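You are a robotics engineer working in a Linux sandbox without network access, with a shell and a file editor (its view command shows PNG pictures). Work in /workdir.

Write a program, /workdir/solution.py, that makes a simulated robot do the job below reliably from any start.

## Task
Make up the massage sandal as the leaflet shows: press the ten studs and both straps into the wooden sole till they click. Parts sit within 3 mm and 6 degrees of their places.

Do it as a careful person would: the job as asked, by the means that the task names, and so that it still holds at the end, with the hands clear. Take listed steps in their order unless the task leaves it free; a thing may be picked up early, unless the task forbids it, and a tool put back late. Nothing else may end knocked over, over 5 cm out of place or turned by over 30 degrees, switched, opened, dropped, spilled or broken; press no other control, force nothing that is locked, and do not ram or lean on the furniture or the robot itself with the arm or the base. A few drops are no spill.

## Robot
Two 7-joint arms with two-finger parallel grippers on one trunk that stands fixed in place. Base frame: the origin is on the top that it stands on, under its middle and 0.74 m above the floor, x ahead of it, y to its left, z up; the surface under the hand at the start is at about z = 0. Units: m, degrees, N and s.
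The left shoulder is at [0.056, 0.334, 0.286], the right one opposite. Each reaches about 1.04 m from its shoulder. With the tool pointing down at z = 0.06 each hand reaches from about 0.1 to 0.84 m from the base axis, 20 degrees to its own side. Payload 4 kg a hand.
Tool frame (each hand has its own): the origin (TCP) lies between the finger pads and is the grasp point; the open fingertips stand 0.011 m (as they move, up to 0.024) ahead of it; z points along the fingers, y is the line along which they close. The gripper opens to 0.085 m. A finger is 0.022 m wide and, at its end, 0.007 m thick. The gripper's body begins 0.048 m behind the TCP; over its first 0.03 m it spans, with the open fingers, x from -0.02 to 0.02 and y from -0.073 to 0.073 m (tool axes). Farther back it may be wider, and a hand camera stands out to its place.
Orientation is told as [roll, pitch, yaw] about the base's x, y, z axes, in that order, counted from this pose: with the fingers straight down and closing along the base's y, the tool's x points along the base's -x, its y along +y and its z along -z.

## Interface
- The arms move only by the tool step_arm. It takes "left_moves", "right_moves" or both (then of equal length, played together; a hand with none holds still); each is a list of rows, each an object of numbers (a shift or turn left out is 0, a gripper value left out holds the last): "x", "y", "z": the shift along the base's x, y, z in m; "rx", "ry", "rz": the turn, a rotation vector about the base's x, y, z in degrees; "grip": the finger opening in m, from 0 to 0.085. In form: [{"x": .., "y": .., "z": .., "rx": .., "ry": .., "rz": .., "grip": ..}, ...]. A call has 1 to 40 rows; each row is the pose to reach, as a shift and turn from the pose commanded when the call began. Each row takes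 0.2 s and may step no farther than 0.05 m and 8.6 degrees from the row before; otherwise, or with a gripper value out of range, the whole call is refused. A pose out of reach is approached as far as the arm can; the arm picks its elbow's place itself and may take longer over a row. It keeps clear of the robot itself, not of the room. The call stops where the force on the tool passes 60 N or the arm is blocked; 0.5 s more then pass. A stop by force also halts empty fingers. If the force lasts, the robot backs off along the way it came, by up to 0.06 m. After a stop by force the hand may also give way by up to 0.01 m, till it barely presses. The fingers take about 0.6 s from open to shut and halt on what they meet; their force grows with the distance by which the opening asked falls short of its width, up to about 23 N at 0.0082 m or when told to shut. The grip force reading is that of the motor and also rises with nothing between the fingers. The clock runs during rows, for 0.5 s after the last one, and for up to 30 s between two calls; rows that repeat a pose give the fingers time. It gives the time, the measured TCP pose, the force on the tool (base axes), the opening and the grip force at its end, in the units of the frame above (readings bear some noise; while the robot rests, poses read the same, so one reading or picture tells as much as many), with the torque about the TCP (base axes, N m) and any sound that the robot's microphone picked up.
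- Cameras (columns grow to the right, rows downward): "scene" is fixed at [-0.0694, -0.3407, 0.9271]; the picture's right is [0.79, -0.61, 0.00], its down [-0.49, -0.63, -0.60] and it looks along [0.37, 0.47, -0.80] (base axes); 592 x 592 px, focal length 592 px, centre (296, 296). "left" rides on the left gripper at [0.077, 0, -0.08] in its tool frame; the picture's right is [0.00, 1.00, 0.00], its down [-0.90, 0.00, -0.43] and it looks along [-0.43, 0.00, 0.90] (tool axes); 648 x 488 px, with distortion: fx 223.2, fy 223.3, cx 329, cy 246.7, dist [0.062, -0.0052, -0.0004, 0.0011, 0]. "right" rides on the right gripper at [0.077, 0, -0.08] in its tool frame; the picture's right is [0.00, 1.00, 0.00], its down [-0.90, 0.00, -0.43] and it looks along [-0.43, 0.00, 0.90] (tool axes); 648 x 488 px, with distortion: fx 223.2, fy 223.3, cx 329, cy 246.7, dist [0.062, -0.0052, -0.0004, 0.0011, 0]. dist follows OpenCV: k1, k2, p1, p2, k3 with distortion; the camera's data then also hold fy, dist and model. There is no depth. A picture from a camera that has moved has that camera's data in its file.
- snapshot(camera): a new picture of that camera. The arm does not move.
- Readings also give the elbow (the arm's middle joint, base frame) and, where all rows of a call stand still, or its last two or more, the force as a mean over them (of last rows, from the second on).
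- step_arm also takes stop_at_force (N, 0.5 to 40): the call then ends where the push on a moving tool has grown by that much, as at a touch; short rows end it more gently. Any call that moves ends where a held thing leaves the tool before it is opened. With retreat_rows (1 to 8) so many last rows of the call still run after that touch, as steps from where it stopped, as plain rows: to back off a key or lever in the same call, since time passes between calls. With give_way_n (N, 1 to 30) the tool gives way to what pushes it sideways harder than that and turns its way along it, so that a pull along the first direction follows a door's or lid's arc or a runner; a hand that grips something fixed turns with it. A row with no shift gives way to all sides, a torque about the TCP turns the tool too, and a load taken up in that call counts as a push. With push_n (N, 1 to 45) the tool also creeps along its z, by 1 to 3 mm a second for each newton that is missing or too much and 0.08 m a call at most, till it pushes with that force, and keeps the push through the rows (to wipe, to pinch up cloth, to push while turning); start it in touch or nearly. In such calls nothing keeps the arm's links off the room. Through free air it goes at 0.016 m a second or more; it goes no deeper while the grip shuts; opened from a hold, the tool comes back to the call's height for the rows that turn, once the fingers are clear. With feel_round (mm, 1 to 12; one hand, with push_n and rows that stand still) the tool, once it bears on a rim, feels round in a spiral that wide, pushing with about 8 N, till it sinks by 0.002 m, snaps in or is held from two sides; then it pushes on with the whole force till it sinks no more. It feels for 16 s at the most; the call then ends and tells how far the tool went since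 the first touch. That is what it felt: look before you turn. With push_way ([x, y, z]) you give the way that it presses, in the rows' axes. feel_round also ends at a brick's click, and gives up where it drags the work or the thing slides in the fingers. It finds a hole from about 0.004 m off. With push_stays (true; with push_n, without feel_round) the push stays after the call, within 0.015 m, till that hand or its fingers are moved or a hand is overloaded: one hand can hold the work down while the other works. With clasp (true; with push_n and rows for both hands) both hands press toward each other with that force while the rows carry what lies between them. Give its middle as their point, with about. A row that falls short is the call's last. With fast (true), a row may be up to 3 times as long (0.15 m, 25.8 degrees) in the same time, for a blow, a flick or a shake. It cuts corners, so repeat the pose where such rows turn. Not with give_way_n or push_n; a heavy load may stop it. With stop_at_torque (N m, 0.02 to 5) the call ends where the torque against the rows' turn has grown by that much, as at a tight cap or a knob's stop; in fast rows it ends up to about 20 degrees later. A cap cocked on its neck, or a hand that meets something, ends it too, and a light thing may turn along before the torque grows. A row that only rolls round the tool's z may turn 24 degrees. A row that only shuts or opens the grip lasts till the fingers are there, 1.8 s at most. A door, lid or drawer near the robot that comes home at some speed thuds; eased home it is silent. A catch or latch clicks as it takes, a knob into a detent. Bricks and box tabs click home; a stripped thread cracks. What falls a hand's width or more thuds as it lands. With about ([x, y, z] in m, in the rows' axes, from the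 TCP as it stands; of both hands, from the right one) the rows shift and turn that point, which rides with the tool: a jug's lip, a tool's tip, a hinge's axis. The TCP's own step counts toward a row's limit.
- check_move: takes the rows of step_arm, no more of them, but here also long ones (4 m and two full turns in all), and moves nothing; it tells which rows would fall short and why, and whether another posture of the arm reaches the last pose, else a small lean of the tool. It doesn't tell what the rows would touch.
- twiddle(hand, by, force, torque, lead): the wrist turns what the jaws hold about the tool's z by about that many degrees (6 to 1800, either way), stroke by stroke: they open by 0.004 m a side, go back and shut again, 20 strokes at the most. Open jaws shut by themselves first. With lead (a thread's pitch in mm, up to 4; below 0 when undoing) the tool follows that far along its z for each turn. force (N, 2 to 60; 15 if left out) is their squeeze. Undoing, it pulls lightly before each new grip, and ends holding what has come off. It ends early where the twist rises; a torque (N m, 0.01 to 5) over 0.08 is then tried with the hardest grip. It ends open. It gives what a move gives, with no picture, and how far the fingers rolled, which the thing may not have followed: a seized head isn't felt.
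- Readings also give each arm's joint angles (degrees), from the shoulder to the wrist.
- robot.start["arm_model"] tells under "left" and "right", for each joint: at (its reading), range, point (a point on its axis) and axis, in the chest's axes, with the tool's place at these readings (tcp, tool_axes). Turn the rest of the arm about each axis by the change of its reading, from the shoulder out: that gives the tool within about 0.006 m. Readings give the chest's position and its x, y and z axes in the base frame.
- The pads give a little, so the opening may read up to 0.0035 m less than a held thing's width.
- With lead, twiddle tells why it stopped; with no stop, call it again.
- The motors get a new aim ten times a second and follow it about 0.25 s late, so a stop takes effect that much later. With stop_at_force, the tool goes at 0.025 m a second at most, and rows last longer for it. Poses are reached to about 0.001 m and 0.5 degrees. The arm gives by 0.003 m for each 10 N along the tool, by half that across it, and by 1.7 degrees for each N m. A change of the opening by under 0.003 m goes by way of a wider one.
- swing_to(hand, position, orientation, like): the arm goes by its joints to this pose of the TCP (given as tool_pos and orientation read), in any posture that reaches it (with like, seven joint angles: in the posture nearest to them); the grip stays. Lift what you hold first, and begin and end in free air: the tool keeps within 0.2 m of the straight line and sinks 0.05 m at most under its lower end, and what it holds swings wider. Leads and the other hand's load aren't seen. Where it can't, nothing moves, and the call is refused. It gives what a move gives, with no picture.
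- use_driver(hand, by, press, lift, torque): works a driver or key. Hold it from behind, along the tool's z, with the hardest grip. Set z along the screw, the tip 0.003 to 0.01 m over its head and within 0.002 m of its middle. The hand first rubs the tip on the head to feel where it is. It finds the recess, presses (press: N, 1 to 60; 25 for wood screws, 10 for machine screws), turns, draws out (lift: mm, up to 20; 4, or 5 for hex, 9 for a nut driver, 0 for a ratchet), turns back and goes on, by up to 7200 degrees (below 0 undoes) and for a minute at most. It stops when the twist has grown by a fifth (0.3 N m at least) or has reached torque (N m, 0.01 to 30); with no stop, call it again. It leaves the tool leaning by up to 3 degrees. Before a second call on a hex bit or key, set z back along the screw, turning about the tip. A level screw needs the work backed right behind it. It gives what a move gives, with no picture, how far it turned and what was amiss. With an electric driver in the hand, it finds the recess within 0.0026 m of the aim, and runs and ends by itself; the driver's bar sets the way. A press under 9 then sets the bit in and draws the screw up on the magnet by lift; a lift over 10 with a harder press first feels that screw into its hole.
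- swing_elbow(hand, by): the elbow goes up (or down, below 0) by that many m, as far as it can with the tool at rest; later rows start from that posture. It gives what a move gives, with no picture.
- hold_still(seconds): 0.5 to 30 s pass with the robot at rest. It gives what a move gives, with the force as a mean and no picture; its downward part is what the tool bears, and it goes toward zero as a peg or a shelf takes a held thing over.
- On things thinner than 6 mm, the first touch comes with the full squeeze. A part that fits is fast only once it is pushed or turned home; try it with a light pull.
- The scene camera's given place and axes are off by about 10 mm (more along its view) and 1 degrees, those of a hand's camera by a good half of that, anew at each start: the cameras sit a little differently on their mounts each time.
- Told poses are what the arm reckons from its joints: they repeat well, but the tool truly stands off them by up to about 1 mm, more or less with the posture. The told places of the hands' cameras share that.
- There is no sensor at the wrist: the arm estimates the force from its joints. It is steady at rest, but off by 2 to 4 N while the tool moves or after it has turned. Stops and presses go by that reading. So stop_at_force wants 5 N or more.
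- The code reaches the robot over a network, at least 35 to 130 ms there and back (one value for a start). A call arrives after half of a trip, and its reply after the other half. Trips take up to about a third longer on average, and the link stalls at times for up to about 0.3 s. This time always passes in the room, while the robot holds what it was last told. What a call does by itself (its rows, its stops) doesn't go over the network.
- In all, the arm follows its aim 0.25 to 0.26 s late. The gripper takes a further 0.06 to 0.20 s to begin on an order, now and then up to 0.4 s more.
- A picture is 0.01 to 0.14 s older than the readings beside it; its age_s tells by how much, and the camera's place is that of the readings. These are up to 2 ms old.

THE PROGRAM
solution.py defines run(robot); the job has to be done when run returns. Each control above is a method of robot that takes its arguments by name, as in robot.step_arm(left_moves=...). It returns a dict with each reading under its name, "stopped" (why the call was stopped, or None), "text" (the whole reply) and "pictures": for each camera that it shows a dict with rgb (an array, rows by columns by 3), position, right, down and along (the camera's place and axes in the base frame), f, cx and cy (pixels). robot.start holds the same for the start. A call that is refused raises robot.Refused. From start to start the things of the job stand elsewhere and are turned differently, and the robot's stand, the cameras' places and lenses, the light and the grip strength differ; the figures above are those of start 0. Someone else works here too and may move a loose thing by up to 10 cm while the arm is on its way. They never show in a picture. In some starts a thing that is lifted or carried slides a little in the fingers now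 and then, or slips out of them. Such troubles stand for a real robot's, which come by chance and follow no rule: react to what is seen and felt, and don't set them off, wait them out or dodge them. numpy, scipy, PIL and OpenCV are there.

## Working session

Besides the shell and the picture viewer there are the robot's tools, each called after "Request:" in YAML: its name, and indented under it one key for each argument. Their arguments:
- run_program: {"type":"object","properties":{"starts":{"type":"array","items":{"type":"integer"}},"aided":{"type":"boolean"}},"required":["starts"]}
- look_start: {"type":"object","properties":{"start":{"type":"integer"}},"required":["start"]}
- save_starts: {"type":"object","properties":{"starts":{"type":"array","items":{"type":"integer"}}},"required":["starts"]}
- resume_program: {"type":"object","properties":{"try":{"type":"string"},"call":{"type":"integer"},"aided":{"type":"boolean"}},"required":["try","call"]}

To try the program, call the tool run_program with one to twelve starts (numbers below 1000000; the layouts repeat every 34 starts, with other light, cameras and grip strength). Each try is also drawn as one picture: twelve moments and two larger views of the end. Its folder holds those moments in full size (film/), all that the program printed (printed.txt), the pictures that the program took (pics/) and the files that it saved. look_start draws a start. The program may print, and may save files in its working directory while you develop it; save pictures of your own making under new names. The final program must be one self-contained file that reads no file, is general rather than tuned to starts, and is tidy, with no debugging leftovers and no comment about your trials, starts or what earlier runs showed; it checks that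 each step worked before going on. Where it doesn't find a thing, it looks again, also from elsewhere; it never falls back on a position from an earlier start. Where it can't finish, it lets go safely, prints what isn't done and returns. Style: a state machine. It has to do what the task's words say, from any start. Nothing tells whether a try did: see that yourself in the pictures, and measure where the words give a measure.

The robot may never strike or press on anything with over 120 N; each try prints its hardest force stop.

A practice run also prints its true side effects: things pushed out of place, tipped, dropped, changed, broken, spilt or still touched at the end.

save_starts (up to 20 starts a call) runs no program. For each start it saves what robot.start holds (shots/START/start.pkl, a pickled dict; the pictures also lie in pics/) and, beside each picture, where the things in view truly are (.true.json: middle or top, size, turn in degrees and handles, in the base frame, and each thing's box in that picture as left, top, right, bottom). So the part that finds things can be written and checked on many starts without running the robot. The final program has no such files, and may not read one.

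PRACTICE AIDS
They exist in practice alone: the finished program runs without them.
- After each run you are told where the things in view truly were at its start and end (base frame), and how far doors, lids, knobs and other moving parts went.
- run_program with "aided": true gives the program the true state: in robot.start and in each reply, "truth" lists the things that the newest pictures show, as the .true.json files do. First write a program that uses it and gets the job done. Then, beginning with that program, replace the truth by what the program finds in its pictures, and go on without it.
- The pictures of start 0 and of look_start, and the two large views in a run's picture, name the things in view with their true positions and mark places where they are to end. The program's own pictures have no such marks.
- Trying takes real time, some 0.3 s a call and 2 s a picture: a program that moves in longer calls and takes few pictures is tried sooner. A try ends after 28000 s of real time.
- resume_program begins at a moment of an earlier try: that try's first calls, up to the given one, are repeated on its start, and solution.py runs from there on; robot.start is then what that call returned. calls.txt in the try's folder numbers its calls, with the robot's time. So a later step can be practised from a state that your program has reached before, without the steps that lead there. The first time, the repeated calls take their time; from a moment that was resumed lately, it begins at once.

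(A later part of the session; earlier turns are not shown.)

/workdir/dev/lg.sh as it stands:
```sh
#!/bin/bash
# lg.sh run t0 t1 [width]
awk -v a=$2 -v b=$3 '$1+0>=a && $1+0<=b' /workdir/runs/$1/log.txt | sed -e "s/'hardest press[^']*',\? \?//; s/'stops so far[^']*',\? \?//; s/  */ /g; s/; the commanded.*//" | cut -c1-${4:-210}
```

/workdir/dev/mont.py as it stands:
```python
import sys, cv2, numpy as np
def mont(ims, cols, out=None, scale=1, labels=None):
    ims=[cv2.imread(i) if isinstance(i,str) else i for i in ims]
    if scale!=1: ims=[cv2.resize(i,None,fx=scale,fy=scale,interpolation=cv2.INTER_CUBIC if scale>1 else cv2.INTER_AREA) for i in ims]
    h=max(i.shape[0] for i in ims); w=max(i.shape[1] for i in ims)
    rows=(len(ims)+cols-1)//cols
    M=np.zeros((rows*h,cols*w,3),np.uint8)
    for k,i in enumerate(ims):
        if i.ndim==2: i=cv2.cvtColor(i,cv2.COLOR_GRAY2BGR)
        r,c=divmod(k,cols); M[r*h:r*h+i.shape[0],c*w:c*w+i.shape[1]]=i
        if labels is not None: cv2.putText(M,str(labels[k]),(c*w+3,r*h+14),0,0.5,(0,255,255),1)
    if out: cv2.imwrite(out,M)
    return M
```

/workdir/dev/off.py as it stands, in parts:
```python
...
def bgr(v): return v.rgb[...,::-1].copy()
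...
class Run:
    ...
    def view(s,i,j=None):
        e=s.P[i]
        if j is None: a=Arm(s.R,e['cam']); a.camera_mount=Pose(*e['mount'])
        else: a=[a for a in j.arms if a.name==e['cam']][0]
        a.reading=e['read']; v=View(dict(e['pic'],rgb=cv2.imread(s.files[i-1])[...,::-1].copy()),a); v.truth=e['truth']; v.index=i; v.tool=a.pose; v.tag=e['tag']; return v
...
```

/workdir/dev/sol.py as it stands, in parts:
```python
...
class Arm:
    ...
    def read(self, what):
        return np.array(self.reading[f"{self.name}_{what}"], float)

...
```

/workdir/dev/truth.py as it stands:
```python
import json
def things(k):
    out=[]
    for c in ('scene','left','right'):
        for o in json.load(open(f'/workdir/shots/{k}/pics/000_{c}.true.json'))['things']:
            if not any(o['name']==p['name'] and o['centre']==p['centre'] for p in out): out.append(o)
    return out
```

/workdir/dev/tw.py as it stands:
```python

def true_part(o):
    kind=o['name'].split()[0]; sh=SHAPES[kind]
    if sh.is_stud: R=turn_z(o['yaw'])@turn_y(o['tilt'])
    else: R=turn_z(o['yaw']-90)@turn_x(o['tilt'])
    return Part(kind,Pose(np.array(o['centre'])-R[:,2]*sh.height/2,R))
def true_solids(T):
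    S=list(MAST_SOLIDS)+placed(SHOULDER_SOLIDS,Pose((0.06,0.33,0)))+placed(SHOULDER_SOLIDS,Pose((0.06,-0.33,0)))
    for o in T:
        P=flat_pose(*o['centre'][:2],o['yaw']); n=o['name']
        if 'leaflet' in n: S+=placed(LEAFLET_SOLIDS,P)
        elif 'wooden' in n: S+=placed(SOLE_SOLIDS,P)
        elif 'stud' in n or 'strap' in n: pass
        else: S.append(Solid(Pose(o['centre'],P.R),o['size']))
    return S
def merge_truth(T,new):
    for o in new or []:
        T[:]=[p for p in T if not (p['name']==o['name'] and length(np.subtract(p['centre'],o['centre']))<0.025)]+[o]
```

```bash
cd /workdir; dev/lg.sh 039_start134 337 402 260; echo ...; dev/lg.sh 039_start134 470 600 240
```

```text
 337.6 #146 r 3 [226.5, 189.7, 69.2] err [0.0, 1.0, -15.4] 0.3 F [-0.6, 0.5, 1.5] gap 15.6 j3 -40 push_n=15 feel_r=4 ['the right tool went since the first touch: [0.0, 0.0, -0.0008]', 'heard: snap', 'stopped in row 3 (right hand): it sank and bears again, or i
 338.3 #147 r 1 [226.5, 190.7, 53.8] err [0.0, 0.0, 0.0] 0.0 F [-0.7, 0.4, 0.8] gap 15.6 j3 -40 
 339.3 #148 r 1 [226.5, 190.7, 53.8] err [0.0, 0.0, 0.0] 0.0 F [-0.8, 0.4, 0.5] gap 23.6 j3 -40 
 340.9 #149 r 5 [226.4, 191.0, 103.8] err [0.4, 0.2, 0.4] 0.1 F [-0.5, -1.0, -1.9] gap 23.6 j3 -43 
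 340.9 == confirm m43 4
 340.9 pic 46 right confirm 
 340.9 sole 46 ([249.4, 118.9], -86.1, 13, 4)
 340.9 seated
 340.9 == choose m44 4
 340.9 == inspect m45 5
 343.3 #151 elbow raised [34.5, -9.6, -2.4] None
 346.3 #152 r 12 [419.3, -136.0, 90.5] err [-0.8, -0.0, -0.1] 0.2 F [-1.7, 0.0, -2.7] gap 23.6 j3 5 
 346.3 pic 47 right inspect 
 346.3 route r [419.3, -136.0, 90.5] -> [452.6, -193.6, 90.5] [[419.0, -136.0, 140.0], [453.0, -194.0, 160.0]] cpu 0.3
 354.6 #154 r 34 [451.7, -191.7, 159.8] err [-0.1, -0.3, -0.2] 0.3 F [0.2, -1.0, -6.0] gap 23.6 j3 68 
 356.1 #155 r 5 [452.6, -193.6, 90.5] err [0.0, -0.9, -0.6] 0.2 F [0.9, 0.1, -4.4] gap 23.6 j3 63 
 356.1 pic 48 right inspect 
 356.1 likeness 0.78 2 
 356.1 part blue [318.0, -232.7, 20.5] tilt 0 az 0 yaw -9 floor 8.0
 356.1 == make_plan m46 5
 356.1 plan right c1.4 w16/29 a0 lean 0>0 IN cpu 0.9
 356.1 == approach m47 5
 356.1 route r [452.6, -193.6, 90.5] -> [318.0, -232.7, 94.2] [[453.0, -194.0, 110.0], [305.0, -211.0, 104.0]] cpu 0.1
 359.9 #157 elbow raised [-13.1, 40.6, -3.7] None
 363.5 #158 r 15 [318.0, -232.7, 94.2] err [-0.4, 0.9, 0.0] 0.2 F [0.6, -0.6, -5.2] gap 28.8 j3 2 
 363.5 pic 49 right approach 
 363.5 likeness 0.72 1 
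 363.5 part blue [317.3, -232.9, 20.5] tilt 0 az 0 yaw -9 floor 8.0
 363.5 == pick m48 5
 366.7 #160 r 4 [317.3, -232.9, 44.2] err [-0.4, 0.7, 0.7] 0.3 F [0.1, -0.8, 0.3] gap 28.8 j3 1 stop_a=10 
 367.6 #161 r 2 [317.3, -232.9, 44.2] err [0.0, -0.1, -0.7] 0.3 F [1.5, -1.0, 0.9] gap 28.8 j3 1 
 368.8 #162 r 1 [317.3, -232.9, 44.2] err [0.2, 0.2, -0.5] 0.3 F [1.1, -1.3, 1.3] gap 15.6 j3 1 
 370.4 #163 r 5 [317.3, -232.9, 94.2] err [0.3, -0.6, 0.1] 0.3 F [0.9, -1.7, -6.5] gap 15.6 j3 2 
 370.4 == carry m49 5
 374.4 #164 r 17 [255.6, 50.9, 104.2] err [-0.3, 0.1, -0.5] 0.2 F [-0.5, -1.2, -2.6] gap 15.6 j3 -31 
 374.4 pic 50 right carry 
 374.4 sole 50 None
 376.7 #166 elbow raised [6.9, -3.4, -0.2] None
 380.9 #167 r 18 [249.4, 118.9, 200.0] err [-0.0, 0.4, 0.7] 0.3 F [-0.5, -0.8, 0.7] gap 16.1 j3 -34 
 380.9 pic 51 right carry 
 380.9 sole 51 ([249.5, 118.2], -86.3, 5, 1)
 382.4 #169 elbow raised [67.3, -22.6, -9.4] None
 386.6 #170 r 18 [255.6, 50.9, 104.2] err [0.6, 1.3, 1.1] 0.1 F [-0.8, 2.2, 3.6] gap 16.1 j3 6 
 386.6 == insert m50 5
 388.0 #171 r 3 [255.4, 50.2, 69.2] err [1.9, 0.9, 31.8] 0.4 F [-0.6, -2.3, 4.9] gap 16.1 j3 6 stop_a=10 ['heard: pop', 'stopped in row 1 (right hand): the force on the tool changed by as much as was asked
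 388.0 !!! INSERT: something is in the way above the sole
 388.0 == recover m51 5
 388.7 #172 r 1 [257.3, 51.1, 101.0] err [-0.5, -0.1, 0.4] 0.3 F [1.2, -1.6, 5.5] gap 16.1 j3 6 ['heard: snap']
 388.7 == set_down m52 5
 393.3 #173 r 17 [432.0, -224.0, 87.4] err [-1.7, -1.8, -1.3] 0.5 F [1.8, -1.1, -1.0] gap 16.1 j3 13 
 395.9 #174 r 3 [432.0, -224.0, 40.4] err [0.0, -0.2, -0.2] 0.2 F [-2.8, 0.8, 1.1] gap 16.1 j3 10 stop_a=10 
 396.6 #175 r 1 [432.0, -224.0, 39.9] err [0.0, -0.2, -0.7] 0.2 F [-3.3, 0.6, 1.0] gap 16.1 j3 10 
 397.4 #176 r 1 [432.0, -224.0, 39.4] err [0.1, -0.2, 0.0] 0.2 F [-3.5, 0.8, 0.8] gap 16.1 j3 10 
 398.2 #177 r 1 [432.0, -224.0, 38.9] err [0.0, -0.2, -0.7] 0.2 F [-3.1, 0.2, 0.8] gap 16.1 j3 10 
 399.0 #178 r 1 [432.0, -224.0, 38.4] err [0.1, -0.1, 0.1] 0.2 F [-3.1, 0.3, 0.9] gap 16.1 j3 10 
 399.7 #179 r 1 [432.0, -224.0, 37.9] err [0.1, -0.0, -0.7] 0.2 F [-2.5, 0.3, 1.5] gap 16.1 j3 10 
 400.5 #180 r 1 [432.0, -224.0, 37.4] err [0.1, -0.0, 0.0] 0.2 F [-2.7, 0.3, 1.4] gap 16.1 j3 10 
 401.3 #181 r 1 [432.0, -224.0, 36.9] err [0.2, -0.2, -0.4] 0.3 F [-2.2, 1.0, 2.4] gap 16.1 j3 10 
...
 482.2 #213 l 11 [366.1, 358.3, 78.0] err [-0.9, 0.0, -0.5] 0.5 F [-0.8, -0.5, -0.5] gap 85.2 j3 1 
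 482.2 pic 64 left inspect 
 482.2 route l [366.1, 358.3, 78.0] -> [293.3, 86.6, 78.0] [[324.0, 273.0, 140.0]] cpu 0.1
 486.0 #215 l 14 [293.3, 86.6, 78.0] err [-0.9, 0.2, -0.8] 0.6 F [-0.2, -1.1, -1.6] gap 85.2 j3 4 
 486.0 pic 65 left inspect 
 492.2 #217 l 26 [329.5, 306.3, 78.0] err [-1.1, 0.4, -0.4] 0.3 F [1.5, -4.6, -0.4] gap 85.2 j3 -41 
 492.2 pic 66 left inspect 
 492.2 likeness 0.91 3 
 492.2 part blue [332.5, 221.9, 8.0] tilt 90 az 54 yaw 54 floor 0.0
 492.2 == make_plan m57 5
 492.2 plan left c13.6 w16/29 a43 lean 47>43 [260.8, -154.3, 27.7] cpu 0.5
 492.2 == approach m58 5
 492.2 route l [329.5, 306.3, 78.0] -> [362.0, 263.0, 61.5] [[337.0, 263.0, 121.0]] cpu 0.1
 495.4 #219 elbow raised [3.9, 35.4, -2.4] None
 502.3 #220 l 32 [362.0, 263.0, 61.5] err [0.8, 0.2, -0.6] 0.4 F [-0.9, -1.3, 0.6] gap 29.5 j3 26 
 502.3 pic 67 left approach 
 502.3 likeness 0.90 1 
 502.3 part blue [330.7, 219.5, 8.0] tilt 90 az 54 yaw 54 floor 0.0
 502.3 == pick m59 5
 505.6 #222 l 4 [338.8, 230.9, 27.4] err [0.2, -0.6, -0.2] 0.3 F [1.5, 1.7, 0.4] gap 29.5 j3 23 stop_a=10 
 506.6 #223 l 1 [338.8, 230.9, 27.4] err [0.3, -0.7, -0.2] 0.2 F [0.8, 2.1, -1.5] gap 15.6 j3 23 
 508.1 #224 l 5 [338.8, 230.9, 77.4] err [0.7, -0.1, 0.0] 0.2 F [2.0, 0.5, -1.9] gap 15.6 j3 24 
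 508.1 == set_down m60 5
 508.1 route l [338.8, 230.9, 77.4] -> [260.8, -154.3, 77.7] [[339.0, 231.0, 147.0], [261.0, -154.0, 108.0]] cpu 0.4
 509.6 #225 elbow raised [12.4, -60.7, -6.2] None
 517.0 #226 l 34 [257.3, -160.1, 101.1] err [-0.3, -0.5, -0.0] 0.3 F [1.8, 0.8, 1.9] gap 15.6 j3 -7 
 521.2 #227 l 18 [260.8, -154.3, 77.7] err [-0.3, -0.3, -0.9] 0.4 F [0.3, -0.6, 1.3] gap 15.6 j3 -30 
 523.9 #228 l 3 [260.8, -154.3, 30.7] err [-0.5, 0.0, -0.7] 0.4 F [0.3, 1.8, -0.3] gap 15.6 j3 -30 stop_a=10 
 524.6 #229 l 1 [260.8, -154.3, 30.2] err [-0.4, -0.1, 0.1] 0.3 F [0.8, 2.0, -1.2] gap 15.6 j3 -30 
 525.4 #230 l 1 [260.8, -154.3, 29.7] err [-0.5, 0.1, -0.2] 0.3 F [-0.1, 1.5, -0.6] gap 15.6 j3 -30 
 526.2 #231 l 1 [260.8, -154.3, 29.2] err [-0.5, 0.1, 0.4] 0.3 F [0.1, 1.4, -1.1] gap 15.6 j3 -30 
 527.0 #232 l 1 [260.8, -154.3, 28.7] err [-0.5, 0.2, -0.4] 0.3 F [-0.6, 0.8, -1.2] gap 15.6 j3 -30 
 527.7 #233 l 1 [260.8, -154.3, 28.2] err [-0.4, 0.2, 0.3] 0.3 F [-1.0, 0.8, -1.5] gap 15.6 j3 -30 
 528.5 #234 l 1 [260.8, -154.3, 27.7] err [-0.2, 0.0, -0.4] 0.3 F [-0.7, 1.0, 0.1] gap 15.6 j3 -29 
 529.3 #235 l 1 [260.8, -154.3, 27.2] err [-0.2, 0.0, 0.3] 0.3 F [-0.5, 1.1, -0.2] gap 15.6 j3 -29 
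 530.0 #236 l 1 [260.8, -154.3, 26.7] err [-0.3, -0.1, -0.5] 0.3 F [0.8, 1.7, -0.5] gap 15.6 j3 -29 
 530.8 #237 l 1 [260.8, -154.3, 26.2] err [-0.3, -0.1, 0.2] 0.3 F [0.5, 1.6, -0.7] gap 15.6 j3 -29 
 531.6 #238 l 1 [260.8, -154.3, 25.7] err [-0.3, 0.0, -0.2] 0.3 F [0.9, 1.0, 0.0] gap 15.6 j3 -29 
 532.4 #239 l 1 [260.8, -154.3, 25.2] err [-0.3, 0.0, 0.3] 0.3 F [0.8, 0.9, -0.3] gap 15.6 j3 -29 
 533.2 #240 l 1 [260.8, -154.3, 24.7] err [-0.2, 0.0, 0.7] 0.4 F [0.4, 1.3, 2.4] gap 15.6 j3 -30 
 534.0 #241 l 1 [260.8, -154.3, 24.2] err [-0.2, 0.0, 1.2] 0.4 F [0.5, 1.1, 2.5] gap 15.6 j3 -30 
 534.7 #242 l 1 [260.8, -154.3, 23.7] err [-0.2, 0.0, 1.7] 0.4 F [0.4, 2.0, 4.8] gap 15.6 j3 -30 
 535.5 #243 l 1 [260.6, -154.3, 25.4] err [0.0, 0.0, 0.0] 0.1 F [0.6, 1.3, 1.3] gap 15.6 j3 -30 
 536.5 #244 l 1 [260.6, -154.3, 25.4] err [0.0, 0.0, -0.1] 0.1 F [0.4, 1.8, -0.2] gap 31.6 j3 -30 
 538.1 #245 l 5 [290.3, -137.1, 61.8] err [0.6, -0.3, -0.3] 0.1 F [-2.7, 0.1, -1.9] gap 31.6 j3 -29 
 538.1 == choose m61 5
 538.1 == inspect m62 5
 538.1 route l [290.3, -137.1, 61.8] -> [189.9, 729.3, 320.0] [[290.0, -137.0, 362.0]] cpu 0.3
 539.7 #246 elbow raised [41.6, 48.0, -8.7] None
 547.2 #247 l 34 [228.3, 717.2, 319.3] err [-0.9, 0.3, -0.3] 0.5 F [1.7, -0.1, -1.9] gap 31.6 j3 37 
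 548.2 #248 l 2 [189.9, 729.3, 320.0] err [-1.4, -0.4, 0.0] 0.3 F [2.6, 0.1, -3.0] gap 31.6 j3 39 
 548.2 route r [189.9, -729.5, 320.0] -> [378.8, -203.5, 81.4] [[379.0, -204.0, 211.0]] cpu 0.1
 550.3 #249 elbow raised [44.0, 11.4, -3.3] None
 555.5 #250 r 23 [378.8, -203.5, 81.4] err [-0.5, -0.3, 0.3] 0.4 F [-2.0, 0.5, 0.2] gap 85.2 j3 -7 
 555.5 pic 68 right inspect 
 558.5 #252 r 10 [345.5, -66.9, 81.4] err [-0.3, 0.4, -0.5] 0.1 F [-1.9, -1.0, 3.3] gap 85.2 j3 -23 
 558.5 pic 69 right inspect 
 558.5 likeness 0.95 2 
 558.5 part blue [243.8, -164.4, 12.5] tilt 0 az 0 yaw 16 floor 0.0
 558.5 == make_plan m63 5
 558.5 plan left c5.5 w16/29 a0 lean 0>0 IN cpu 1.6
 558.5 == approach m64 5
 558.5 route r [345.5, -66.9, 81.4] -> [189.9, -729.5, 320.0] [[345.0, -67.0, 131.0]] cpu 0.1
 566.5 #254 r 25 [189.9, -729.5, 320.0] err [-0.1, 0.0, 0.2] 0.1 F [-2.1, -0.9, 0.7] gap 85.2 j3 22 
 566.5 route l [189.9, 729.3, 320.0] -> [243.8, -164.4, 86.2] [[199.0, -45.0, 380.0]] cpu 0.4
 574.4 #255 l 34 [243.8, -164.4, 86.2] err [-0.9, -0.2, 0.5] 0.2 F [-0.2, 1.1, -2.3] gap 28.8 j3 -17 
 575.1 #256 l 1 [243.8, -164.4, 86.2] err [-1.0, 0.3, 0.0] 0.2 F [0.1, 0.8, -2.1] gap 28.8 j3 -17 
 575.1 pic 70 left approach 
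 575.1 likeness 0.89 1 
 575.1 part blue [243.8, -163.2, 12.5] tilt 0 az 0 yaw 16 floor 0.0
 575.1 == pick m65 5
 578.4 #258 l 4 [243.8, -163.2, 36.2] err [-0.6, -0.0, -0.6] 0.2 F [-0.9, -0.4, 2.4] gap 28.8 j3 -16 stop_a=10 
 579.5 #259 l 1 [243.8, -163.2, 36.2] err [-0.7, 0.1, 0.3] 0.2 F [0.2, -1.3, 1.8] gap 15.6 j3 -16 
 581.1 #260 l 5 [243.8, -163.2, 86.2] err [-0.2, -0.1, 0.4] 0.2 F [0.6, -0.3, -1.0] gap 15.6 j3 -18 
 581.1 == carry m66 5
 581.1 route l [243.8, -163.2, 86.2] -> [257.0, 51.5, 104.2] [[282.0, 52.0, 114.0]] cpu 0.1
 586.8 #261 l 25 [257.0, 51.5, 104.2] err [-0.8, -0.0, 0.5] 0.5 F [2.1, 0.0, 0.6] gap 15.6 j3 24 ['heard: pop']
 586.8 pic 71 left carry 
 586.8 sole 71 ([250.2, 119.3], -86.0, 6, 3)
 586.8 == insert m67 5
 588.6 #263 l 3 [256.5, 51.3, 69.2] err [1.0, -1.1, 29.6] 0.7 F [-4.3, -0.4, 3.5] gap 15.6 j3 24 stop_a=10 ['stopped in row 2 (left hand): the force on the tool changed by as much as was asked
 588.6 !!! INSERT: something is in the way above the sole
 588.6 == recover m68 5
 589.4 #264 l 1 [257.5, 50.2, 98.8] err [-0.5, 0.0, 1.1] 0.2 F [-3.0, 0.1, 3.1] gap 15.6 j3 24 
 589.4 == set_down m69 5
 589.4 route l [257.5, 50.2, 98.8] -> [244.0, -124.0, 87.4] [[308.0, 50.0, 119.0]] cpu 0.2
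 593.7 #265 l 15 [244.0, -124.0, 87.4] err [0.3, -0.4, -0.7] 0.3 F [-0.4, 1.2, 1.0] gap 15.6 j3 21 
 596.4 #266 l 3 [244.0, -124.0, 40.4] err [0.3, -0.4, -0.3] 0.3 F [0.4, -1.1, 1.4] gap 15.6 j3 19 stop_a=10 
 597.1 #267 l 1 [244.0, -124.0, 39.9] err [0.5, -0.4, -1.1] 0.3 F [0.7, -2.1, 2.1] gap 15.6 j3 19 
 597.9 #268 l 1 [244.0, -124.0, 39.4] err [0.5, -0.4, -0.5] 0.3 F [0.5, -2.6, 1.7] gap 15.6 j3 19 
 598.7 #269 l 1 [244.0, -124.0, 38.9] err [0.3, -0.5, -0.9] 0.3 F [1.0, -2.1, 1.9] gap 15.6 j3 19 
 599.5 #270 l 1 [244.0, -124.0, 38.4] err [0.3, -0.5, -0.2] 0.3 F [1.0, -2.0, 1.9] gap 15.6 j3 19 
```

```bash
cd /workdir; cat src/g_plan.py; cat dev/logger.py | head -120
```

```text
# ------------------------------------------------------------------------------------ where to look from

CAMERA_ON_TOOL = np.array([77, 0, -80]) * MM
SURVEY_STOPS = {  # x, y and yaw of the tool
    "left": [(0.17, 0.64, 290), (0.42, 0.50, 180), (0.20, 0.09, 250),
             (0.40, 0.24, 180), (0.46, 0.56, 72), (0.28, 0.60, 130)],
    "right": [(0.30, -0.40, 60), (0.42, -0.20, 180), (0.40, 0.02, 180),
              (0.20, -0.10, -100), (0.21, 0.07, -10), (0.46, -0.20, -25)],
}
SOLE_STOPS = [(30, 0, 0.2), (130, 0, 0.13), (230, 0, 0.13), (80, 25, 0.12)]  # yaw, pitch and height of the tool


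def viewpoints(arm, part, obstacles, earlier):
    """Poses from which the camera sees the part close, aslant and not as in the earlier views, the best first."""
    here, options = arm.joints_for(arm.aim), []
    for yaw, aside, height in product(range(0, 360, 30), (-0.9, -0.5, 0, 0.5, 0.9), (0.15, 0.19, 0.25, 0.33)):
        turn = turn_z(yaw) @ FINGERS_DOWN
        sight = turn @ [-0.25, aside, 1]
        pose = Pose(part.middle - sight * height - turn @ CAMERA_ON_TOOL, turn)
        repeats = sum(ramp(angle_between(sight, part.middle - view.camera.p), 65, 0) for view in earlier)
        way = length(arm.joints_for(pose) - here)
        cost = arm.strain(pose) + 15 * height - 2 * abs(aside) + 4 * repeats + way / 250
        heappush(options, (cost, len(options), pose, False))
    while options and np.isfinite(options[0][0]):
        cost, number, pose, checked = heappop(options)
        if checked:
            yield pose
            continue
        below, beside = obstacles.gaps(*arm.balls(pose, arm.gap))
        if min(below, beside) > 20 * MM:
            eye, outline = pose.apply(CAMERA_ON_TOOL), part.outline
            hidden = obstacles.hide(eye, outline + 0.02 * (eye - outline)).mean()
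            heappush(options, (cost + 8 * hidden + 2 * ramp(beside, 45 * MM, 20 * MM), number, pose, True))


# ------------------------------------------------------------------------------------ how to take and where to put

HOVER = 50 * MM
RELEASE_SLACK, SET_DOWN_SLACK = 8 * MM, 16 * MM
RELEASE_HEIGHT = 1.2 * MM
RELEASE_TILT = 17  # of a strap that is to lean on a board
Grasp = namedtuple("Grasp", "tool width opening cost least_width")  # the tool's pose is in the part's frame
Plan = namedtuple("Plan", "cost arm grasp pick place inserts")


def pinches(spot, width, ways):
    """Grasps that close along the y of a frame on the part, with the camera on either side, opened wide or narrowly.

    A way gives the tool's tilt about that y, how far the spot lies aside of the pads' middle line and behind
    their tips (mm), and a cost."""
    grasps = []
    for tilt, aside, depth, cost in ways:
        tool = spot @ Pose(R=turn_y(tilt) @ FINGERS_DOWN) @ Pose((-aside * MM, 0, depth * MM - tip_reach(width)))
        for roll, (slack, risk) in product((0, 180) if tilt % 180 or aside else (0,), ((13, 0), (6, 2))):
            grasps.append(Grasp(tool @ Pose(R=turn_z(roll)), width, width + slack * MM, cost + risk, width))
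    return grasps


@lru_cache(maxsize=None)
def grasps_of(kind):
    """The grasps of a kind of part by their use: to press it in, to stand it up on the mat, or just to shift it."""
    shape = SHAPES[kind]
    if shape.is_stud:
        ways = {
            "press": [(0, 0, 3.5, 0), (0, 5, 3.5, 1.5), (15, -5, 2.2, 2), (30, -6.5, 1.8, 3), (40, -7, 1.7, 4)],
            "stand": [(35, 7, 3, 1), (28, 7, 3, 1.5), (43, 7, 2.8, 2)],
            "shift": [(90, 0, 3, 1), (90, 6, 3, 2), (90, -6, 3, 2), (70, 5, 3, 2), (110, -5, 3, 2), (50, 7, 3, 3),
                      (130, -7, 3, 3), (135, 7, 3, 1), (150, 7, 3, 1), (180, 0, 3.5, 1)],
        }
        return {use: pinches(Pose((0, 0, 16 * MM)), shape.width, ways[use]) for use in ways}
    crown = Pose((0, 0, shape.height - 2 * MM))
    press = pinches(crown, shape.width, [(tilt, 0, 13, tilt / 12) for tilt in (0, 15, 30, 45)] + [(0, 0, 6, 1.5)])
    stand, shift = pinches(crown, shape.width, [(55, 0, 13, 4)]), []
    to_edge = flat_pose(0, shape.width / 2, 90)
    for end in (-1, 1):
        foot = Pose((end * shape.span / 2, -9 * MM, 18 * MM)) @ to_edge
        stand += pinches(foot, 8 * MM, [(45, 11, 0, 1)])
        shift += pinches(foot, 8 * MM, [(135, -11, 0, 1), (110, -8, 0, 2), (90, 0, 0, 2), (70, 8, 0, 2)])
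    for number, piece in enumerate(shape.solids[:8]):
        band = piece.pose @ Pose(R=turn_y(90 if number < 4 else -90)) @ to_edge
        shift += pinches(band, 5 * MM, [(90, 0, 11, 1), (70, 3, 9.5, 2), (110, -3, 9.5, 2),
                                        (45, 5, 6, 3), (135, -5, 6, 3)])
        if number in (1, 6):
            stand += pinches(band, 5 * MM, [(45, 5.7, 5.3, 3), (33, 6.5, 6.9, 3.5), (57, 4.1, 4.5, 3.5)])
    return {"press": press, "stand": stand, "shift": shift}


def snatches(part):
    """Grasps of a stud at any turn about the vertical. They may turn it over, but get it out of a corner."""
    ways = [(0, 0, 4.5, 0), (0, 5, 4.5, 1.5), (0, 9, 4.5, 3), (25, -7, 3, 3), (45, -7, 2.8, 4)]
    for yaw in range(0, 360, 15):
        head = Pose((0, 0, 16 * MM), part.pose.R.T @ turn_z(yaw))
        across = head.local(np.vstack(part.shape.hulls))[:, 1]
        for grasp in pinches(head @ Pose((0, (across.min() + across.max()) / 2, 0)), np.ptp(across) - 2 * MM, ways):
            yield grasp._replace(least_width=7 * MM)


def thumbs_on(kind):
    """In place of grasps: the shut fingertips on top of the part."""
    return pinches(Pose((0, 0, SHAPES[kind].height)), 0, [(0, 0, 0, 0), (15, -4, 0, 3)])[::2]


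def tool_poses(part, grasp):
    """All the tool's poses that give this grasp, the part being symmetric."""
    round_about = part.shape.is_stud and not 25 < part.tilt < 155
    return [part.pose @ Pose(R=turn_z(spin)) @ grasp.tool for spin in range(0, 360, 15 if round_about else 180)]


def lean_of(tool):
    return angle_between(tool.R[:, 2], -UP)


def above(tool):
    """From here the hand comes with a part, and to here it lifts one."""
    return tool.shifted(UP * HOVER)


def behind(tool):
    """From here the empty hand comes, and to here it draws back."""
    return tool @ Pose((0, 0, -HOVER))


class Planner:
    """Chooses arm, grasp and place for a part's next move."""

    def __init__(self, scene, part):
        self.scene, self.part = scene, part
        self.obstacles = {arm: scene.obstacles(scene.parts(but=part), arm) for arm in scene.arms}

    def pose_cost(self, arm, pose, gap, limit=np.inf):
        """What it costs to come to this pose and leave it again with the fingers so far open."""
        def gaps(where):
            return self.obstacles[arm].gaps(*arm.balls(where, gap, with_load=False))

        if lean_of(pose) > 75:
            return np.inf
        crossing = ramp(-arm.side * pose.p[1], 0.27, 0.6)
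        cost = arm.strain(pose) + (lean_of(pose) / 50) ** 2 + 15 * crossing
        if cost >= limit:
            return np.inf
        hovers = above(pose), behind(pose)
        cost += max(map(arm.strain, hovers)) / 2 + length(arm.joints_for(pose) - arm.joints_for(arm.aim)) / 400
        if cost >= limit:
            return np.inf
        below, beside = gaps(pose)
        cost += 4 * ramp(beside, 12 * MM, 0) ** 2
        if cost >= limit or min(below, beside) < MM:
            return np.inf
        below, beside = np.min([gaps(hover) for hover in hovers], axis=0)
        cost += 2 * ramp(beside, 40 * MM, 0)
        return cost if cost < limit and min(below, beside) > 3 * MM else np.inf

    def best_pose(self, arm, poses, gap, limit=np.inf, surcharge=lambda pose: 0):
        cost, best = np.inf, None
        for pose in poses:
            trial = surcharge(pose)
            trial += self.pose_cost(arm, pose, gap, min(cost, limit) - trial)
            if trial < cost:
                cost, best = trial, pose
        return cost, best

    def best_pick(self, arm, grasp, limit=np.inf):
        """The best pose of the tool to take the part so. It costs more if the closing fingers brush something else."""
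        cost, pick = self.best_pose(arm, tool_poses(self.part, grasp), grasp.opening, limit)
        closed = min(grasp.width, self.part.shape.width)
        if pick and self.obstacles[arm].gaps(*arm.balls(pick, closed, with_load=False)).min() < 0:
            cost += 15
        return cost, pick

    def best_seating(self, arm, grasp, step, limit=np.inf):
        """The best pose of the tool with the part pressed home. The camera should not be turned from the sole."""
        def blindness(tool):
            return 2 * ramp((tool.p - self.scene.sole.p)[:2] @ tool.R[:2, 0], 0, 0.08)

        poses = tool_poses(self.scene.seated(step), grasp)
        return self.best_pose(arm, poses, grasp.width + RELEASE_SLACK, limit, blindness)

    @cached_property
    def spot_costs(self):
        """For each cell of the bench, how cramped and how far off it is as a place for the part."""
        floor = at_height(BENCH, 10 * MM)
        from_rim = ndimage.distance_transform_edt(self.scene.mat).ravel() * CELL
        from_tall = Obstacles(self.scene.tall).distance(floor + UP * 0.05)
        from_any = self.scene.obstacles(self.scene.parts(but=self.part)).distance(floor)
        room = np.min([from_any, from_rim - 0.05, from_tall - 0.04], axis=0) - self.part.shape.span / 2
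        costs = 3 * ramp(room, 0.08, 0.025) + length(floor - self.part.middle) + length(floor - self.scene.sole.p)
        return np.where(room < 0.025, np.inf, costs)

    def free_spots(self, arm):
        """A few roomy spots on the mat within the arm's reach, each with a cost."""
        costs = self.spot_costs + 9 * ramp(np.abs(length(BENCH - arm.shoulder[:2]) - 0.42), 0.14, 0.38)
        spots = []
        while len(spots) < 10 and np.isfinite(costs.min()):
            spots.append((costs.min(), BENCH[costs.argmin()]))
            costs[length(BENCH - spots[-1][1]) < 0.07] = np.inf
        return spots

    def onward_cost(self, arm, part, use, limit):
        """What it will cost to take the part up again for this use."""
        return min(grasp.cost + self.best_pose(arm, tool_poses(part, grasp), grasp.opening, limit - grasp.cost)[0]
                   for grasp in grasps_of(part.kind)[use] if grasp.cost < 4)

    def best_stopover(self, arm, grasp, rest, limit=np.inf):
        """The best pose of the tool to leave the part resting so on the mat, where it can be taken on from."""
        cost, best, gap = np.inf, None, grasp.width + SET_DOWN_SLACK
        part = Part.resting(self.part.kind, np.zeros(2), rest)
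        tool = min(tool_poses(part, grasp), key=lean_of)
        fall = max(2 * MM - tool.apply(hand_shape(round(gap / MM))[1])[:, 2].min(), RELEASE_HEIGHT)
        if fall > (2 if part.tilt < 1 else 14) * MM:
            return cost, best
        for (spot_cost, spot), yaw in product(self.free_spots(arm), range(0, 360, 30)):
            there, trial = flat_pose(*spot, yaw, fall), spot_cost + fall / (4 * MM)
            if trial < min(cost, limit):
                trial += self.pose_cost(arm, there @ tool, gap, min(cost, limit) - trial)
            if trial < min(cost, limit) and 45 < part.tilt < 135:
                trial += self.onward_cost(arm, Part(part.kind, there @ part.pose), "stand", cost - trial)
            if trial < min(cost, limit):
                cost, best = trial, there @ tool
        return cost, best

    @cached_property
    def proppings(self):
        """The strap at the boards' edges, wherever there is room: as it is let go, and as it then comes to lean."""
        def leaning(edge, tilt, floor):
            free = Part.resting(self.part.kind, np.zeros(2), turn_x(-tilt))
            from_edge = (free.shape.width / 2 - free.pose.local(UP * BOARD_TOP)[1]) / free.pose.R[1, 1]
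            return Part(free.kind, edge @ Pose((0, -from_edge, floor)) @ free.pose)

        obstacles, found = self.scene.obstacles(self.scene.parts(but=self.part)), []
        for board, quarter, along in product(self.scene.boards, range(4), (0, -30 * MM, 30 * MM)):
            side = Pose(board.pose.p * [1, 1, 0], board.pose.R @ turn_z(90 * quarter))
            spot = side @ Pose((along, -board.half[1 - quarter % 2], 0))
            released = leaning(spot, RELEASE_TILT, 2 * RELEASE_HEIGHT)
            if obstacles.distance(released.outline - side.R[:, 1] * 35 * MM).min() > 32 * MM:
                found.append((released, leaning(spot, propped_tilt(self.part.shape), 0)))
        return found

    def best_propping(self, arm, grasp, limit=np.inf):
        """The best pose of the tool to lean a strap on a board. Held by one side, it seldom stays upright by itself."""
        cost, best = np.inf, None
        for released, settled in self.proppings:
            tool = min(tool_poses(released, grasp), key=lean_of)
            trial = 2 + length(settled.middle - self.part.middle) + length(settled.middle - self.scene.sole.p)
            trial += self.pose_cost(arm, tool, grasp.width + SET_DOWN_SLACK, min(cost, limit) - trial)
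            if trial < min(cost, limit):
                trial += self.onward_cost(arm, settled, "press", cost - trial)
            if trial < min(cost, limit):
                cost, best = trial, tool
        return cost, best

    def plan(self, step, arm_in_use):
        """Into the step's seat, if one is given and that can be done well, else onto the mat as upright as can be."""
        grasps, rests, is_stud = grasps_of(self.part.kind), self.part.shape.rests, self.part.shape.is_stud
        now = min(rests, key=lambda rest: abs(rest[2, 2] - self.part.pose.R[2, 2]))
        upright, lying, as_it_is = (partial(self.best_stopover, rest=rest) for rest in (rests[0], rests[-2], now))
        seated, propping_cost = partial(self.best_seating, step=step), 7 + 3 * self.scene.times_propped[self.part.kind]
        stages = [(0, seated, [] if step is None else grasps["press"]), (7, upright, grasps["press"]),
                  (propping_cost, self.best_propping, [] if is_stud else grasps["stand"] + grasps["shift"]),
                  (7 if is_stud else 18, upright, grasps["stand"]), (22, lying, grasps["shift"]),
                  (40, as_it_is, grasps["shift"]), (40, as_it_is, snatches(self.part) if is_stud else [])]
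        best = Plan(np.inf, *[None] * 5)
        for stage_cost, best_place, choices in stages:
            picks = []
            for grasp, arm in product(choices, self.scene.arms):
                cost = stage_cost + grasp.cost + 0.5 * (arm is not arm_in_use)
                if cost < best.cost:
                    pick_cost, pick = self.best_pick(arm, grasp, best.cost - cost)
                    picks.append((cost + pick_cost, arm, grasp, pick))
            for cost, arm, grasp, pick in sorted(picks, key=lambda option: option[0]):
                if cost + (0 if best_place is seated else 2.5) >= best.cost:
                    break
                place_cost, place = best_place(arm, grasp, limit=best.cost - cost)
                if place:
                    best = Plan(cost + place_cost, arm, grasp, pick, place, best_place is seated)
        return best if best.arm else None

    def plan_press(self, step, arm_in_use):
        """Which hand is to press on the step's part, and how."""
        plans = []
        for thumb, arm in product(thumbs_on(self.part.kind), self.scene.arms):
            cost, place = self.best_seating(arm, thumb, step)
            if place:
                plans.append(Plan(cost + thumb.cost + 0.5 * (arm is not arm_in_use), arm, thumb, None, place, True))
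        return min(plans, key=lambda plan: plan.cost, default=None)


# ==== dev logging
import pickle, traceback
LOG=open('log.txt','w'); PICS=[]; TAG=['']; TRUTH=[]; CLOCK=[0]; JOB=[]; MOMENTS=[]
def log(*a): _print('%6.1f'%CLOCK[0],*a,file=LOG,flush=True)
_print=print
def print(*a): log('!!!',*a); _print('%d'%CLOCK[0],*[str(x)[:110] for x in a])
def r1(x): return np.round(np.asarray(x,float),1).tolist()
def pp(p): return p and (p.p,p.R)
def ss(S): return [(pp(s.pose),2*s.half,s.radius) for s in S]
def pdesc(p): return p and '%s %s tilt %.0f az %.0f yaw %.0f floor %.1f'%(p.kind,r1(p.middle*1000),p.tilt,heading(p.pose.R[:,2]),heading(p.pose.R[:,0]),p.floor*1000)
def tnear(kind,p):
    c=[o for o in (PICS[-1].get('truth') or []) if o['name'].startswith(kind)]
    if c: o=min(c,key=lambda o:length(o['centre']-p)); return 'TRUE d',r1((o['centre']-p)*1000),o['yaw'],o['tilt']
    return ()
class Spy:
    def __init__(s,r):
        s._r=r; s.start=r.start; s.Refused=r.Refused; s.n=0
        PICS.append(dict(tag='start',read={k:x for k,x in r.start.items() if k!='pictures'}))
    def __getattr__(s,name):
        def f(**k):
            s.n+=1
            try: r=getattr(s._r,name)(**k)
            except s.Refused as e: log('REFUSED',name,str(e)[:200]); s.n-=1; raise
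            CLOCK[0]=r.get('clock',CLOCK[0])
            if name=='snapshot':
                PICS.append(dict(tag=TAG[0],call=s.n,cam=k['camera'],pic=dict(r['pictures'][k['camera']],rgb=None),truth=r.get('truth')))
            return r
        return f
_follow,_look=Arm.follow,Arm.look
def follow(s,poses,grip=None,**k):
    _follow(s,poses,grip,**k); l=s.reading
    ex=[x[:110] for x in l['text'].split('\n') if not x.startswith(('left_','right_','chest','clock')) and 'joints allow' not in x]
    log('  #%d'%s.robot.n,s.name[0],len(poses),r1(poses[-1].p*1000),'err',r1((s.pose.p-poses[-1].p)*1000),r1(length(poses[-1].turn_to(s.pose))),'F',r1(s.read('force')),'gap',r1(s.gap*1000),'j3',round(s.read('joint angles')[2]),' '.join('%s=%s'%(a[:6],b) for a,b in k.items() if a!='push_way'),ex or '')
def look(s):
    v=_look(s); PICS[-1]['read']={k:x for k,x in s.reading.items() if k not in ('pictures','truth')}; PICS[-1]['mount']=pp(s.camera_mount); v.index=len(PICS)-1
    log('  pic',v.index,s.name,TAG[0],[x for x in s.reading['text'].split('\n') if 'heard' in x] or ''); return v
Arm.follow,Arm.look=follow,look
def _state(name):
    f=getattr(Job,name)
    def g(s):
        if CLOCK[0]>LIMIT[0]: _print('DEV CUTOFF'); return State.DONE
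        TAG[0]=name; sc=s.scene; t=time.process_time()
        MOMENTS.append(dict(state=name,pic=len(PICS),call=s.robot.n,step=s.step,sole=pp(sc.sole),tall=ss(sc.tall),boards=ss(sc.boards),mat=getattr(sc,'mat',None),loose=[(p.kind,pp(p.pose)) for p in sc.loose],fitted=set(sc.fitted),
            part=sc.loose.index(s.part) if s.part in sc.loose else None,arm=s.arm.name,aims=[pp(a.aim) for a in s.arms],mounts=[pp(a.camera_mount) for a in s.arms],views=[v.index for v in s.views],failures=[(a.name,pp(p)) for a in s.arms for p in a.failures],presses=dict(s.presses),covered=sc.covered,
            plan=s.plan and (pp(s.plan.grasp.tool),s.plan.grasp[1:],pp(s.plan.pick),pp(s.plan.place))))
        if name=='recover': dump()
        log('==',name,'m%d'%(len(MOMENTS)-1),s.step); r=f(s)
        if name=='take_stock':
            for p in sc.loose: log('   found',pdesc(p))
            log('   boards',[r1(b.pose.p*1000) for b in sc.boards],'tall',[(r1(b.pose.p*1000),r1(b.half*2000)) for b in sc.tall[9:]],'cpu %.1f'%(time.process_time()-t))
        if name in ('inspect','approach'): log('   part',pdesc(s.part),*tnear(s.part.kind,s.part.middle))
        if name=='make_plan' and s.plan: pl=s.plan; log('   plan %s c%.1f w%d/%d a%.0f lean %.0f>%.0f %s'%(pl.arm.name,pl.cost,pl.grasp.width*1000,pl.grasp.opening*1000,lean_of(pl.grasp.tool),lean_of(pl.pick),lean_of(pl.place),'IN' if pl.inserts else r1(pl.place.p*1000)),'cpu %.1f'%(time.process_time()-t))
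        if name=='carry': h=Part(s.part.kind,s.arm.pose@s.plan.grasp.tool.inverse()); T=tnear(h.kind,h.middle); T and log('   held, in tool axes',r1(np.array(T[1])@s.arm.pose.R),T[2:],'yaw %.0f'%heading(h.pose.R[:,0]))
        if name=='confirm': h=sc.seated(s.step); log('   seated',*tnear(h.kind,h.middle))
        return r
    setattr(Job,name,g)
for _s in State:
    if _s is not State.DONE: _state(_s.name.lower())
_sight,_like,_cal=sight_sole,likeness,calibrate_camera
def sight_sole(v,e=None):
    r=_sight(v,e); log('   sole',v.index,r and (r1(r.sole.p[:2]*1000),r1(heading(r.sole.R[:,0])),len(r.holes),int(r.filled.sum())),*(tnear('wooden',r.sole.p+[0,0,0.014]) if r else ())); return r
def likeness(p,P):
    r=_like(p,P)
    if TAG[0]!='take_stock': log('   likeness %.2f'%r,len(P),pdesc(p) if r<0.7 else '')
    return r
def calibrate_camera(a,S):
    r=_cal(a,S); log('   calibrated',a.name,r,r1(a.camera_mount.p*1000)); return r
LIMIT=[2400]
def main(robot): Job(robot).run()
def run(robot):
    try: main(Spy(robot))
    except Exception: log(traceback.format_exc()); _print(traceback.format_exc()[-500:])
    finally: dump(); import resource; _print('rss %d MB cpu %d'%(resource.getrusage(0).ru_maxrss/1024,time.process_time()))
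def dump(): pickle.dump((PICS[:1]+[dict(e,pic=dict(e['pic'],rgb=None)) for e in PICS[1:]],MOMENTS),open('log.pkl','wb'))
_route=Arm.route
def route(s,g,o,gap):
    t=time.process_time(); r=_route(s,g,o,gap); t=time.process_time()-t
    if r is None or len(r)>2 or t>1: log('   route',s.name[0],r1(s.aim.p*1000),'->',r1(g.p*1000),'NONE' if r is None else [np.round(s.skeleton(q)[2].p*1000).tolist() for q in r[1:-1]],'cpu %.1f'%t)
    return r
Arm.route=route
_re=Arm.raise_elbow
def re_(s):
    n=s.robot.n; _re(s)
    if s.robot.n>n: log('  #%d'%s.robot.n,'elbow raised',r1((s.read('elbow')-s.skeleton(s.joints_for(s.pose))[0])*1000),s.reading['stopped'])
Arm.raise_elbow=re_
```

```bash
cd /workdir; cat > /tmp/a.py <<'E'
exec(open('/workdir/dev/off.py').read())
R=Run('039_start134')
ims=[bgr(R.view(i)) for i in (46,50,51,71)]
ims+=[bgr(R.view(i)) for i in (9,11)]
cv2.imwrite('v/a.png',np.vstack([np.hstack(ims[:3]),np.hstack(ims[3:])]))
E
python /tmp/a.py; grep -E "found|boards" runs/039_start134/log.txt | head -44 | cut -c1-150
```

```text
 115.7    found brown [353.0, 558.6, 35.2] tilt 0 az 0 yaw 0 floor -0.0
 115.7    found red [155.0, 272.7, 12.0] tilt 0 az 0 yaw -0 floor 0.0
 115.7    found red [153.5, 36.2, 12.0] tilt 0 az 0 yaw 2 floor 0.0
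 115.7    found black [133.0, -111.7, 27.5] tilt 0 az 0 yaw 121 floor 0.0
 115.7    found blue [159.9, 332.9, 12.5] tilt 0 az 0 yaw -6 floor 0.0
 115.7    found red [372.5, 262.7, 12.0] tilt 0 az 0 yaw 4 floor 0.0
 115.7    found blue [155.4, 173.1, 11.6] tilt 13 az 73 yaw 73 floor -1.2
 115.7    found yellow [149.7, 133.0, 13.8] tilt 0 az 0 yaw -5 floor 0.0
 115.7    found yellow [373.8, 33.9, 13.7] tilt 0 az 0 yaw 8 floor -0.0
 115.7    found blue [387.1, 80.2, 12.5] tilt 0 az 0 yaw -8 floor 0.0
 115.7    found yellow [395.2, 140.0, 13.7] tilt 0 az 0 yaw 7 floor 0.0
 115.7    found blue [317.6, -233.1, 20.5] tilt 0 az 0 yaw 33 floor 8.0
 115.7    boards [[277.7, -173.2, 9.0], [286.0, 414.0, 9.0]] tall [([529.0, 84.8, 133.0], [430.0, 313.0, 14.0]), ([549.0, 86.3, 2.0], [420.0, 194.0, 4
 464.4    found brown [352.9, 558.5, 35.2] tilt 0 az 0 yaw 0 floor 0.0
 464.4    found black [128.0, -113.1, 27.5] tilt 0 az 0 yaw 126 floor 0.0
 464.4    found yellow [373.9, 34.0, 13.8] tilt 0 az 0 yaw -4 floor 0.0
 464.4    found blue [332.8, 221.6, 8.0] tilt 90 az 55 yaw 55 floor 0.0
 464.4    found yellow [395.3, 139.9, 13.7] tilt 0 az 0 yaw -24 floor 0.0
 464.4    found blue [422.3, -244.7, 12.4] tilt 180 az 20 yaw -160 floor 0.0
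 464.4    found yellow [149.7, 133.0, 13.8] tilt 0 az 0 yaw -5 floor 0.0
 464.4    boards [[286.1, 414.7, 9.0]] tall [([528.7, 84.4, 133.0], [430.0, 313.0, 14.0]), ([548.7, 85.8, 2.0], [420.0, 194.0, 4.0]), ([589.6, 88.8, 6
 667.5    found brown [353.3, 558.5, 35.2] tilt 0 az 0 yaw 0 floor 0.0
 667.5    found black [128.3, -112.8, 27.5] tilt 0 az 0 yaw 125 floor 0.0
 667.5    found yellow [373.8, 34.3, 13.7] tilt 0 az 0 yaw -15 floor 0.0
 667.5    found yellow [395.2, 140.0, 13.8] tilt 0 az 0 yaw 9 floor 0.0
 667.5    found blue [423.2, -244.7, 11.5] tilt 151 az -149 yaw 31 floor -0.9
 667.5    found blue [244.2, -125.1, 12.5] tilt 0 az 0 yaw 3 floor 0.0
 667.5    found yellow [149.7, 133.0, 13.8] tilt 0 az 0 yaw -5 floor 0.0
 667.5    boards [[286.2, 414.0, 9.0]] tall [([529.0, 84.3, 133.0], [430.0, 313.0, 14.0]), ([548.9, 85.8, 2.0], [420.0, 194.0, 4.0]), ([589.8, 88.8, 6
 766.3    found brown [353.2, 558.7, 35.2] tilt 0 az 0 yaw 0 floor 0.0
 766.3    found black [128.2, -113.0, 27.5] tilt 0 az 0 yaw 125 floor 0.0
 766.3    found yellow [373.9, 34.1, 13.7] tilt 0 az 0 yaw -15 floor 0.0
 766.3    found blue [423.0, -244.8, 11.4] tilt 152 az -154 yaw 26 floor -1.0
 766.3    found yellow [395.2, 139.9, 13.7] tilt 0 az 0 yaw 33 floor 0.0
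 766.3    found blue [244.2, -125.3, 12.5] tilt 0 az 0 yaw -1 floor 0.0
 766.3    found yellow [149.7, 133.0, 13.8] tilt 0 az 0 yaw -5 floor 0.0
 766.3    boards [[286.8, 414.0, 9.0]] tall [([529.2, 84.8, 133.0], [430.0, 313.0, 14.0]), ([549.1, 86.2, 2.0], [420.0, 194.0, 4.0]), ([590.0, 89.2, 6
 846.3    found brown [353.0, 558.5, 35.2] tilt 0 az 0 yaw 0 floor 0.0
 846.3    found black [128.0, -113.0, 27.5] tilt 0 az 0 yaw 126 floor 0.0
 846.3    found yellow [373.8, 34.1, 13.7] tilt 0 az 0 yaw -36 floor 0.0
 846.3    found yellow [395.1, 140.1, 13.7] tilt 0 az 0 yaw -3 floor 0.0
 846.3    found blue [422.4, -244.6, 12.4] tilt 180 az -10 yaw 170 floor 0.0
 846.3    found blue [244.1, -125.1, 12.5] tilt 0 az 0 yaw 4 floor 0.0
 846.3    found yellow [149.7, 133.0, 13.8] tilt 0 az 0 yaw -5 floor 0.0
```

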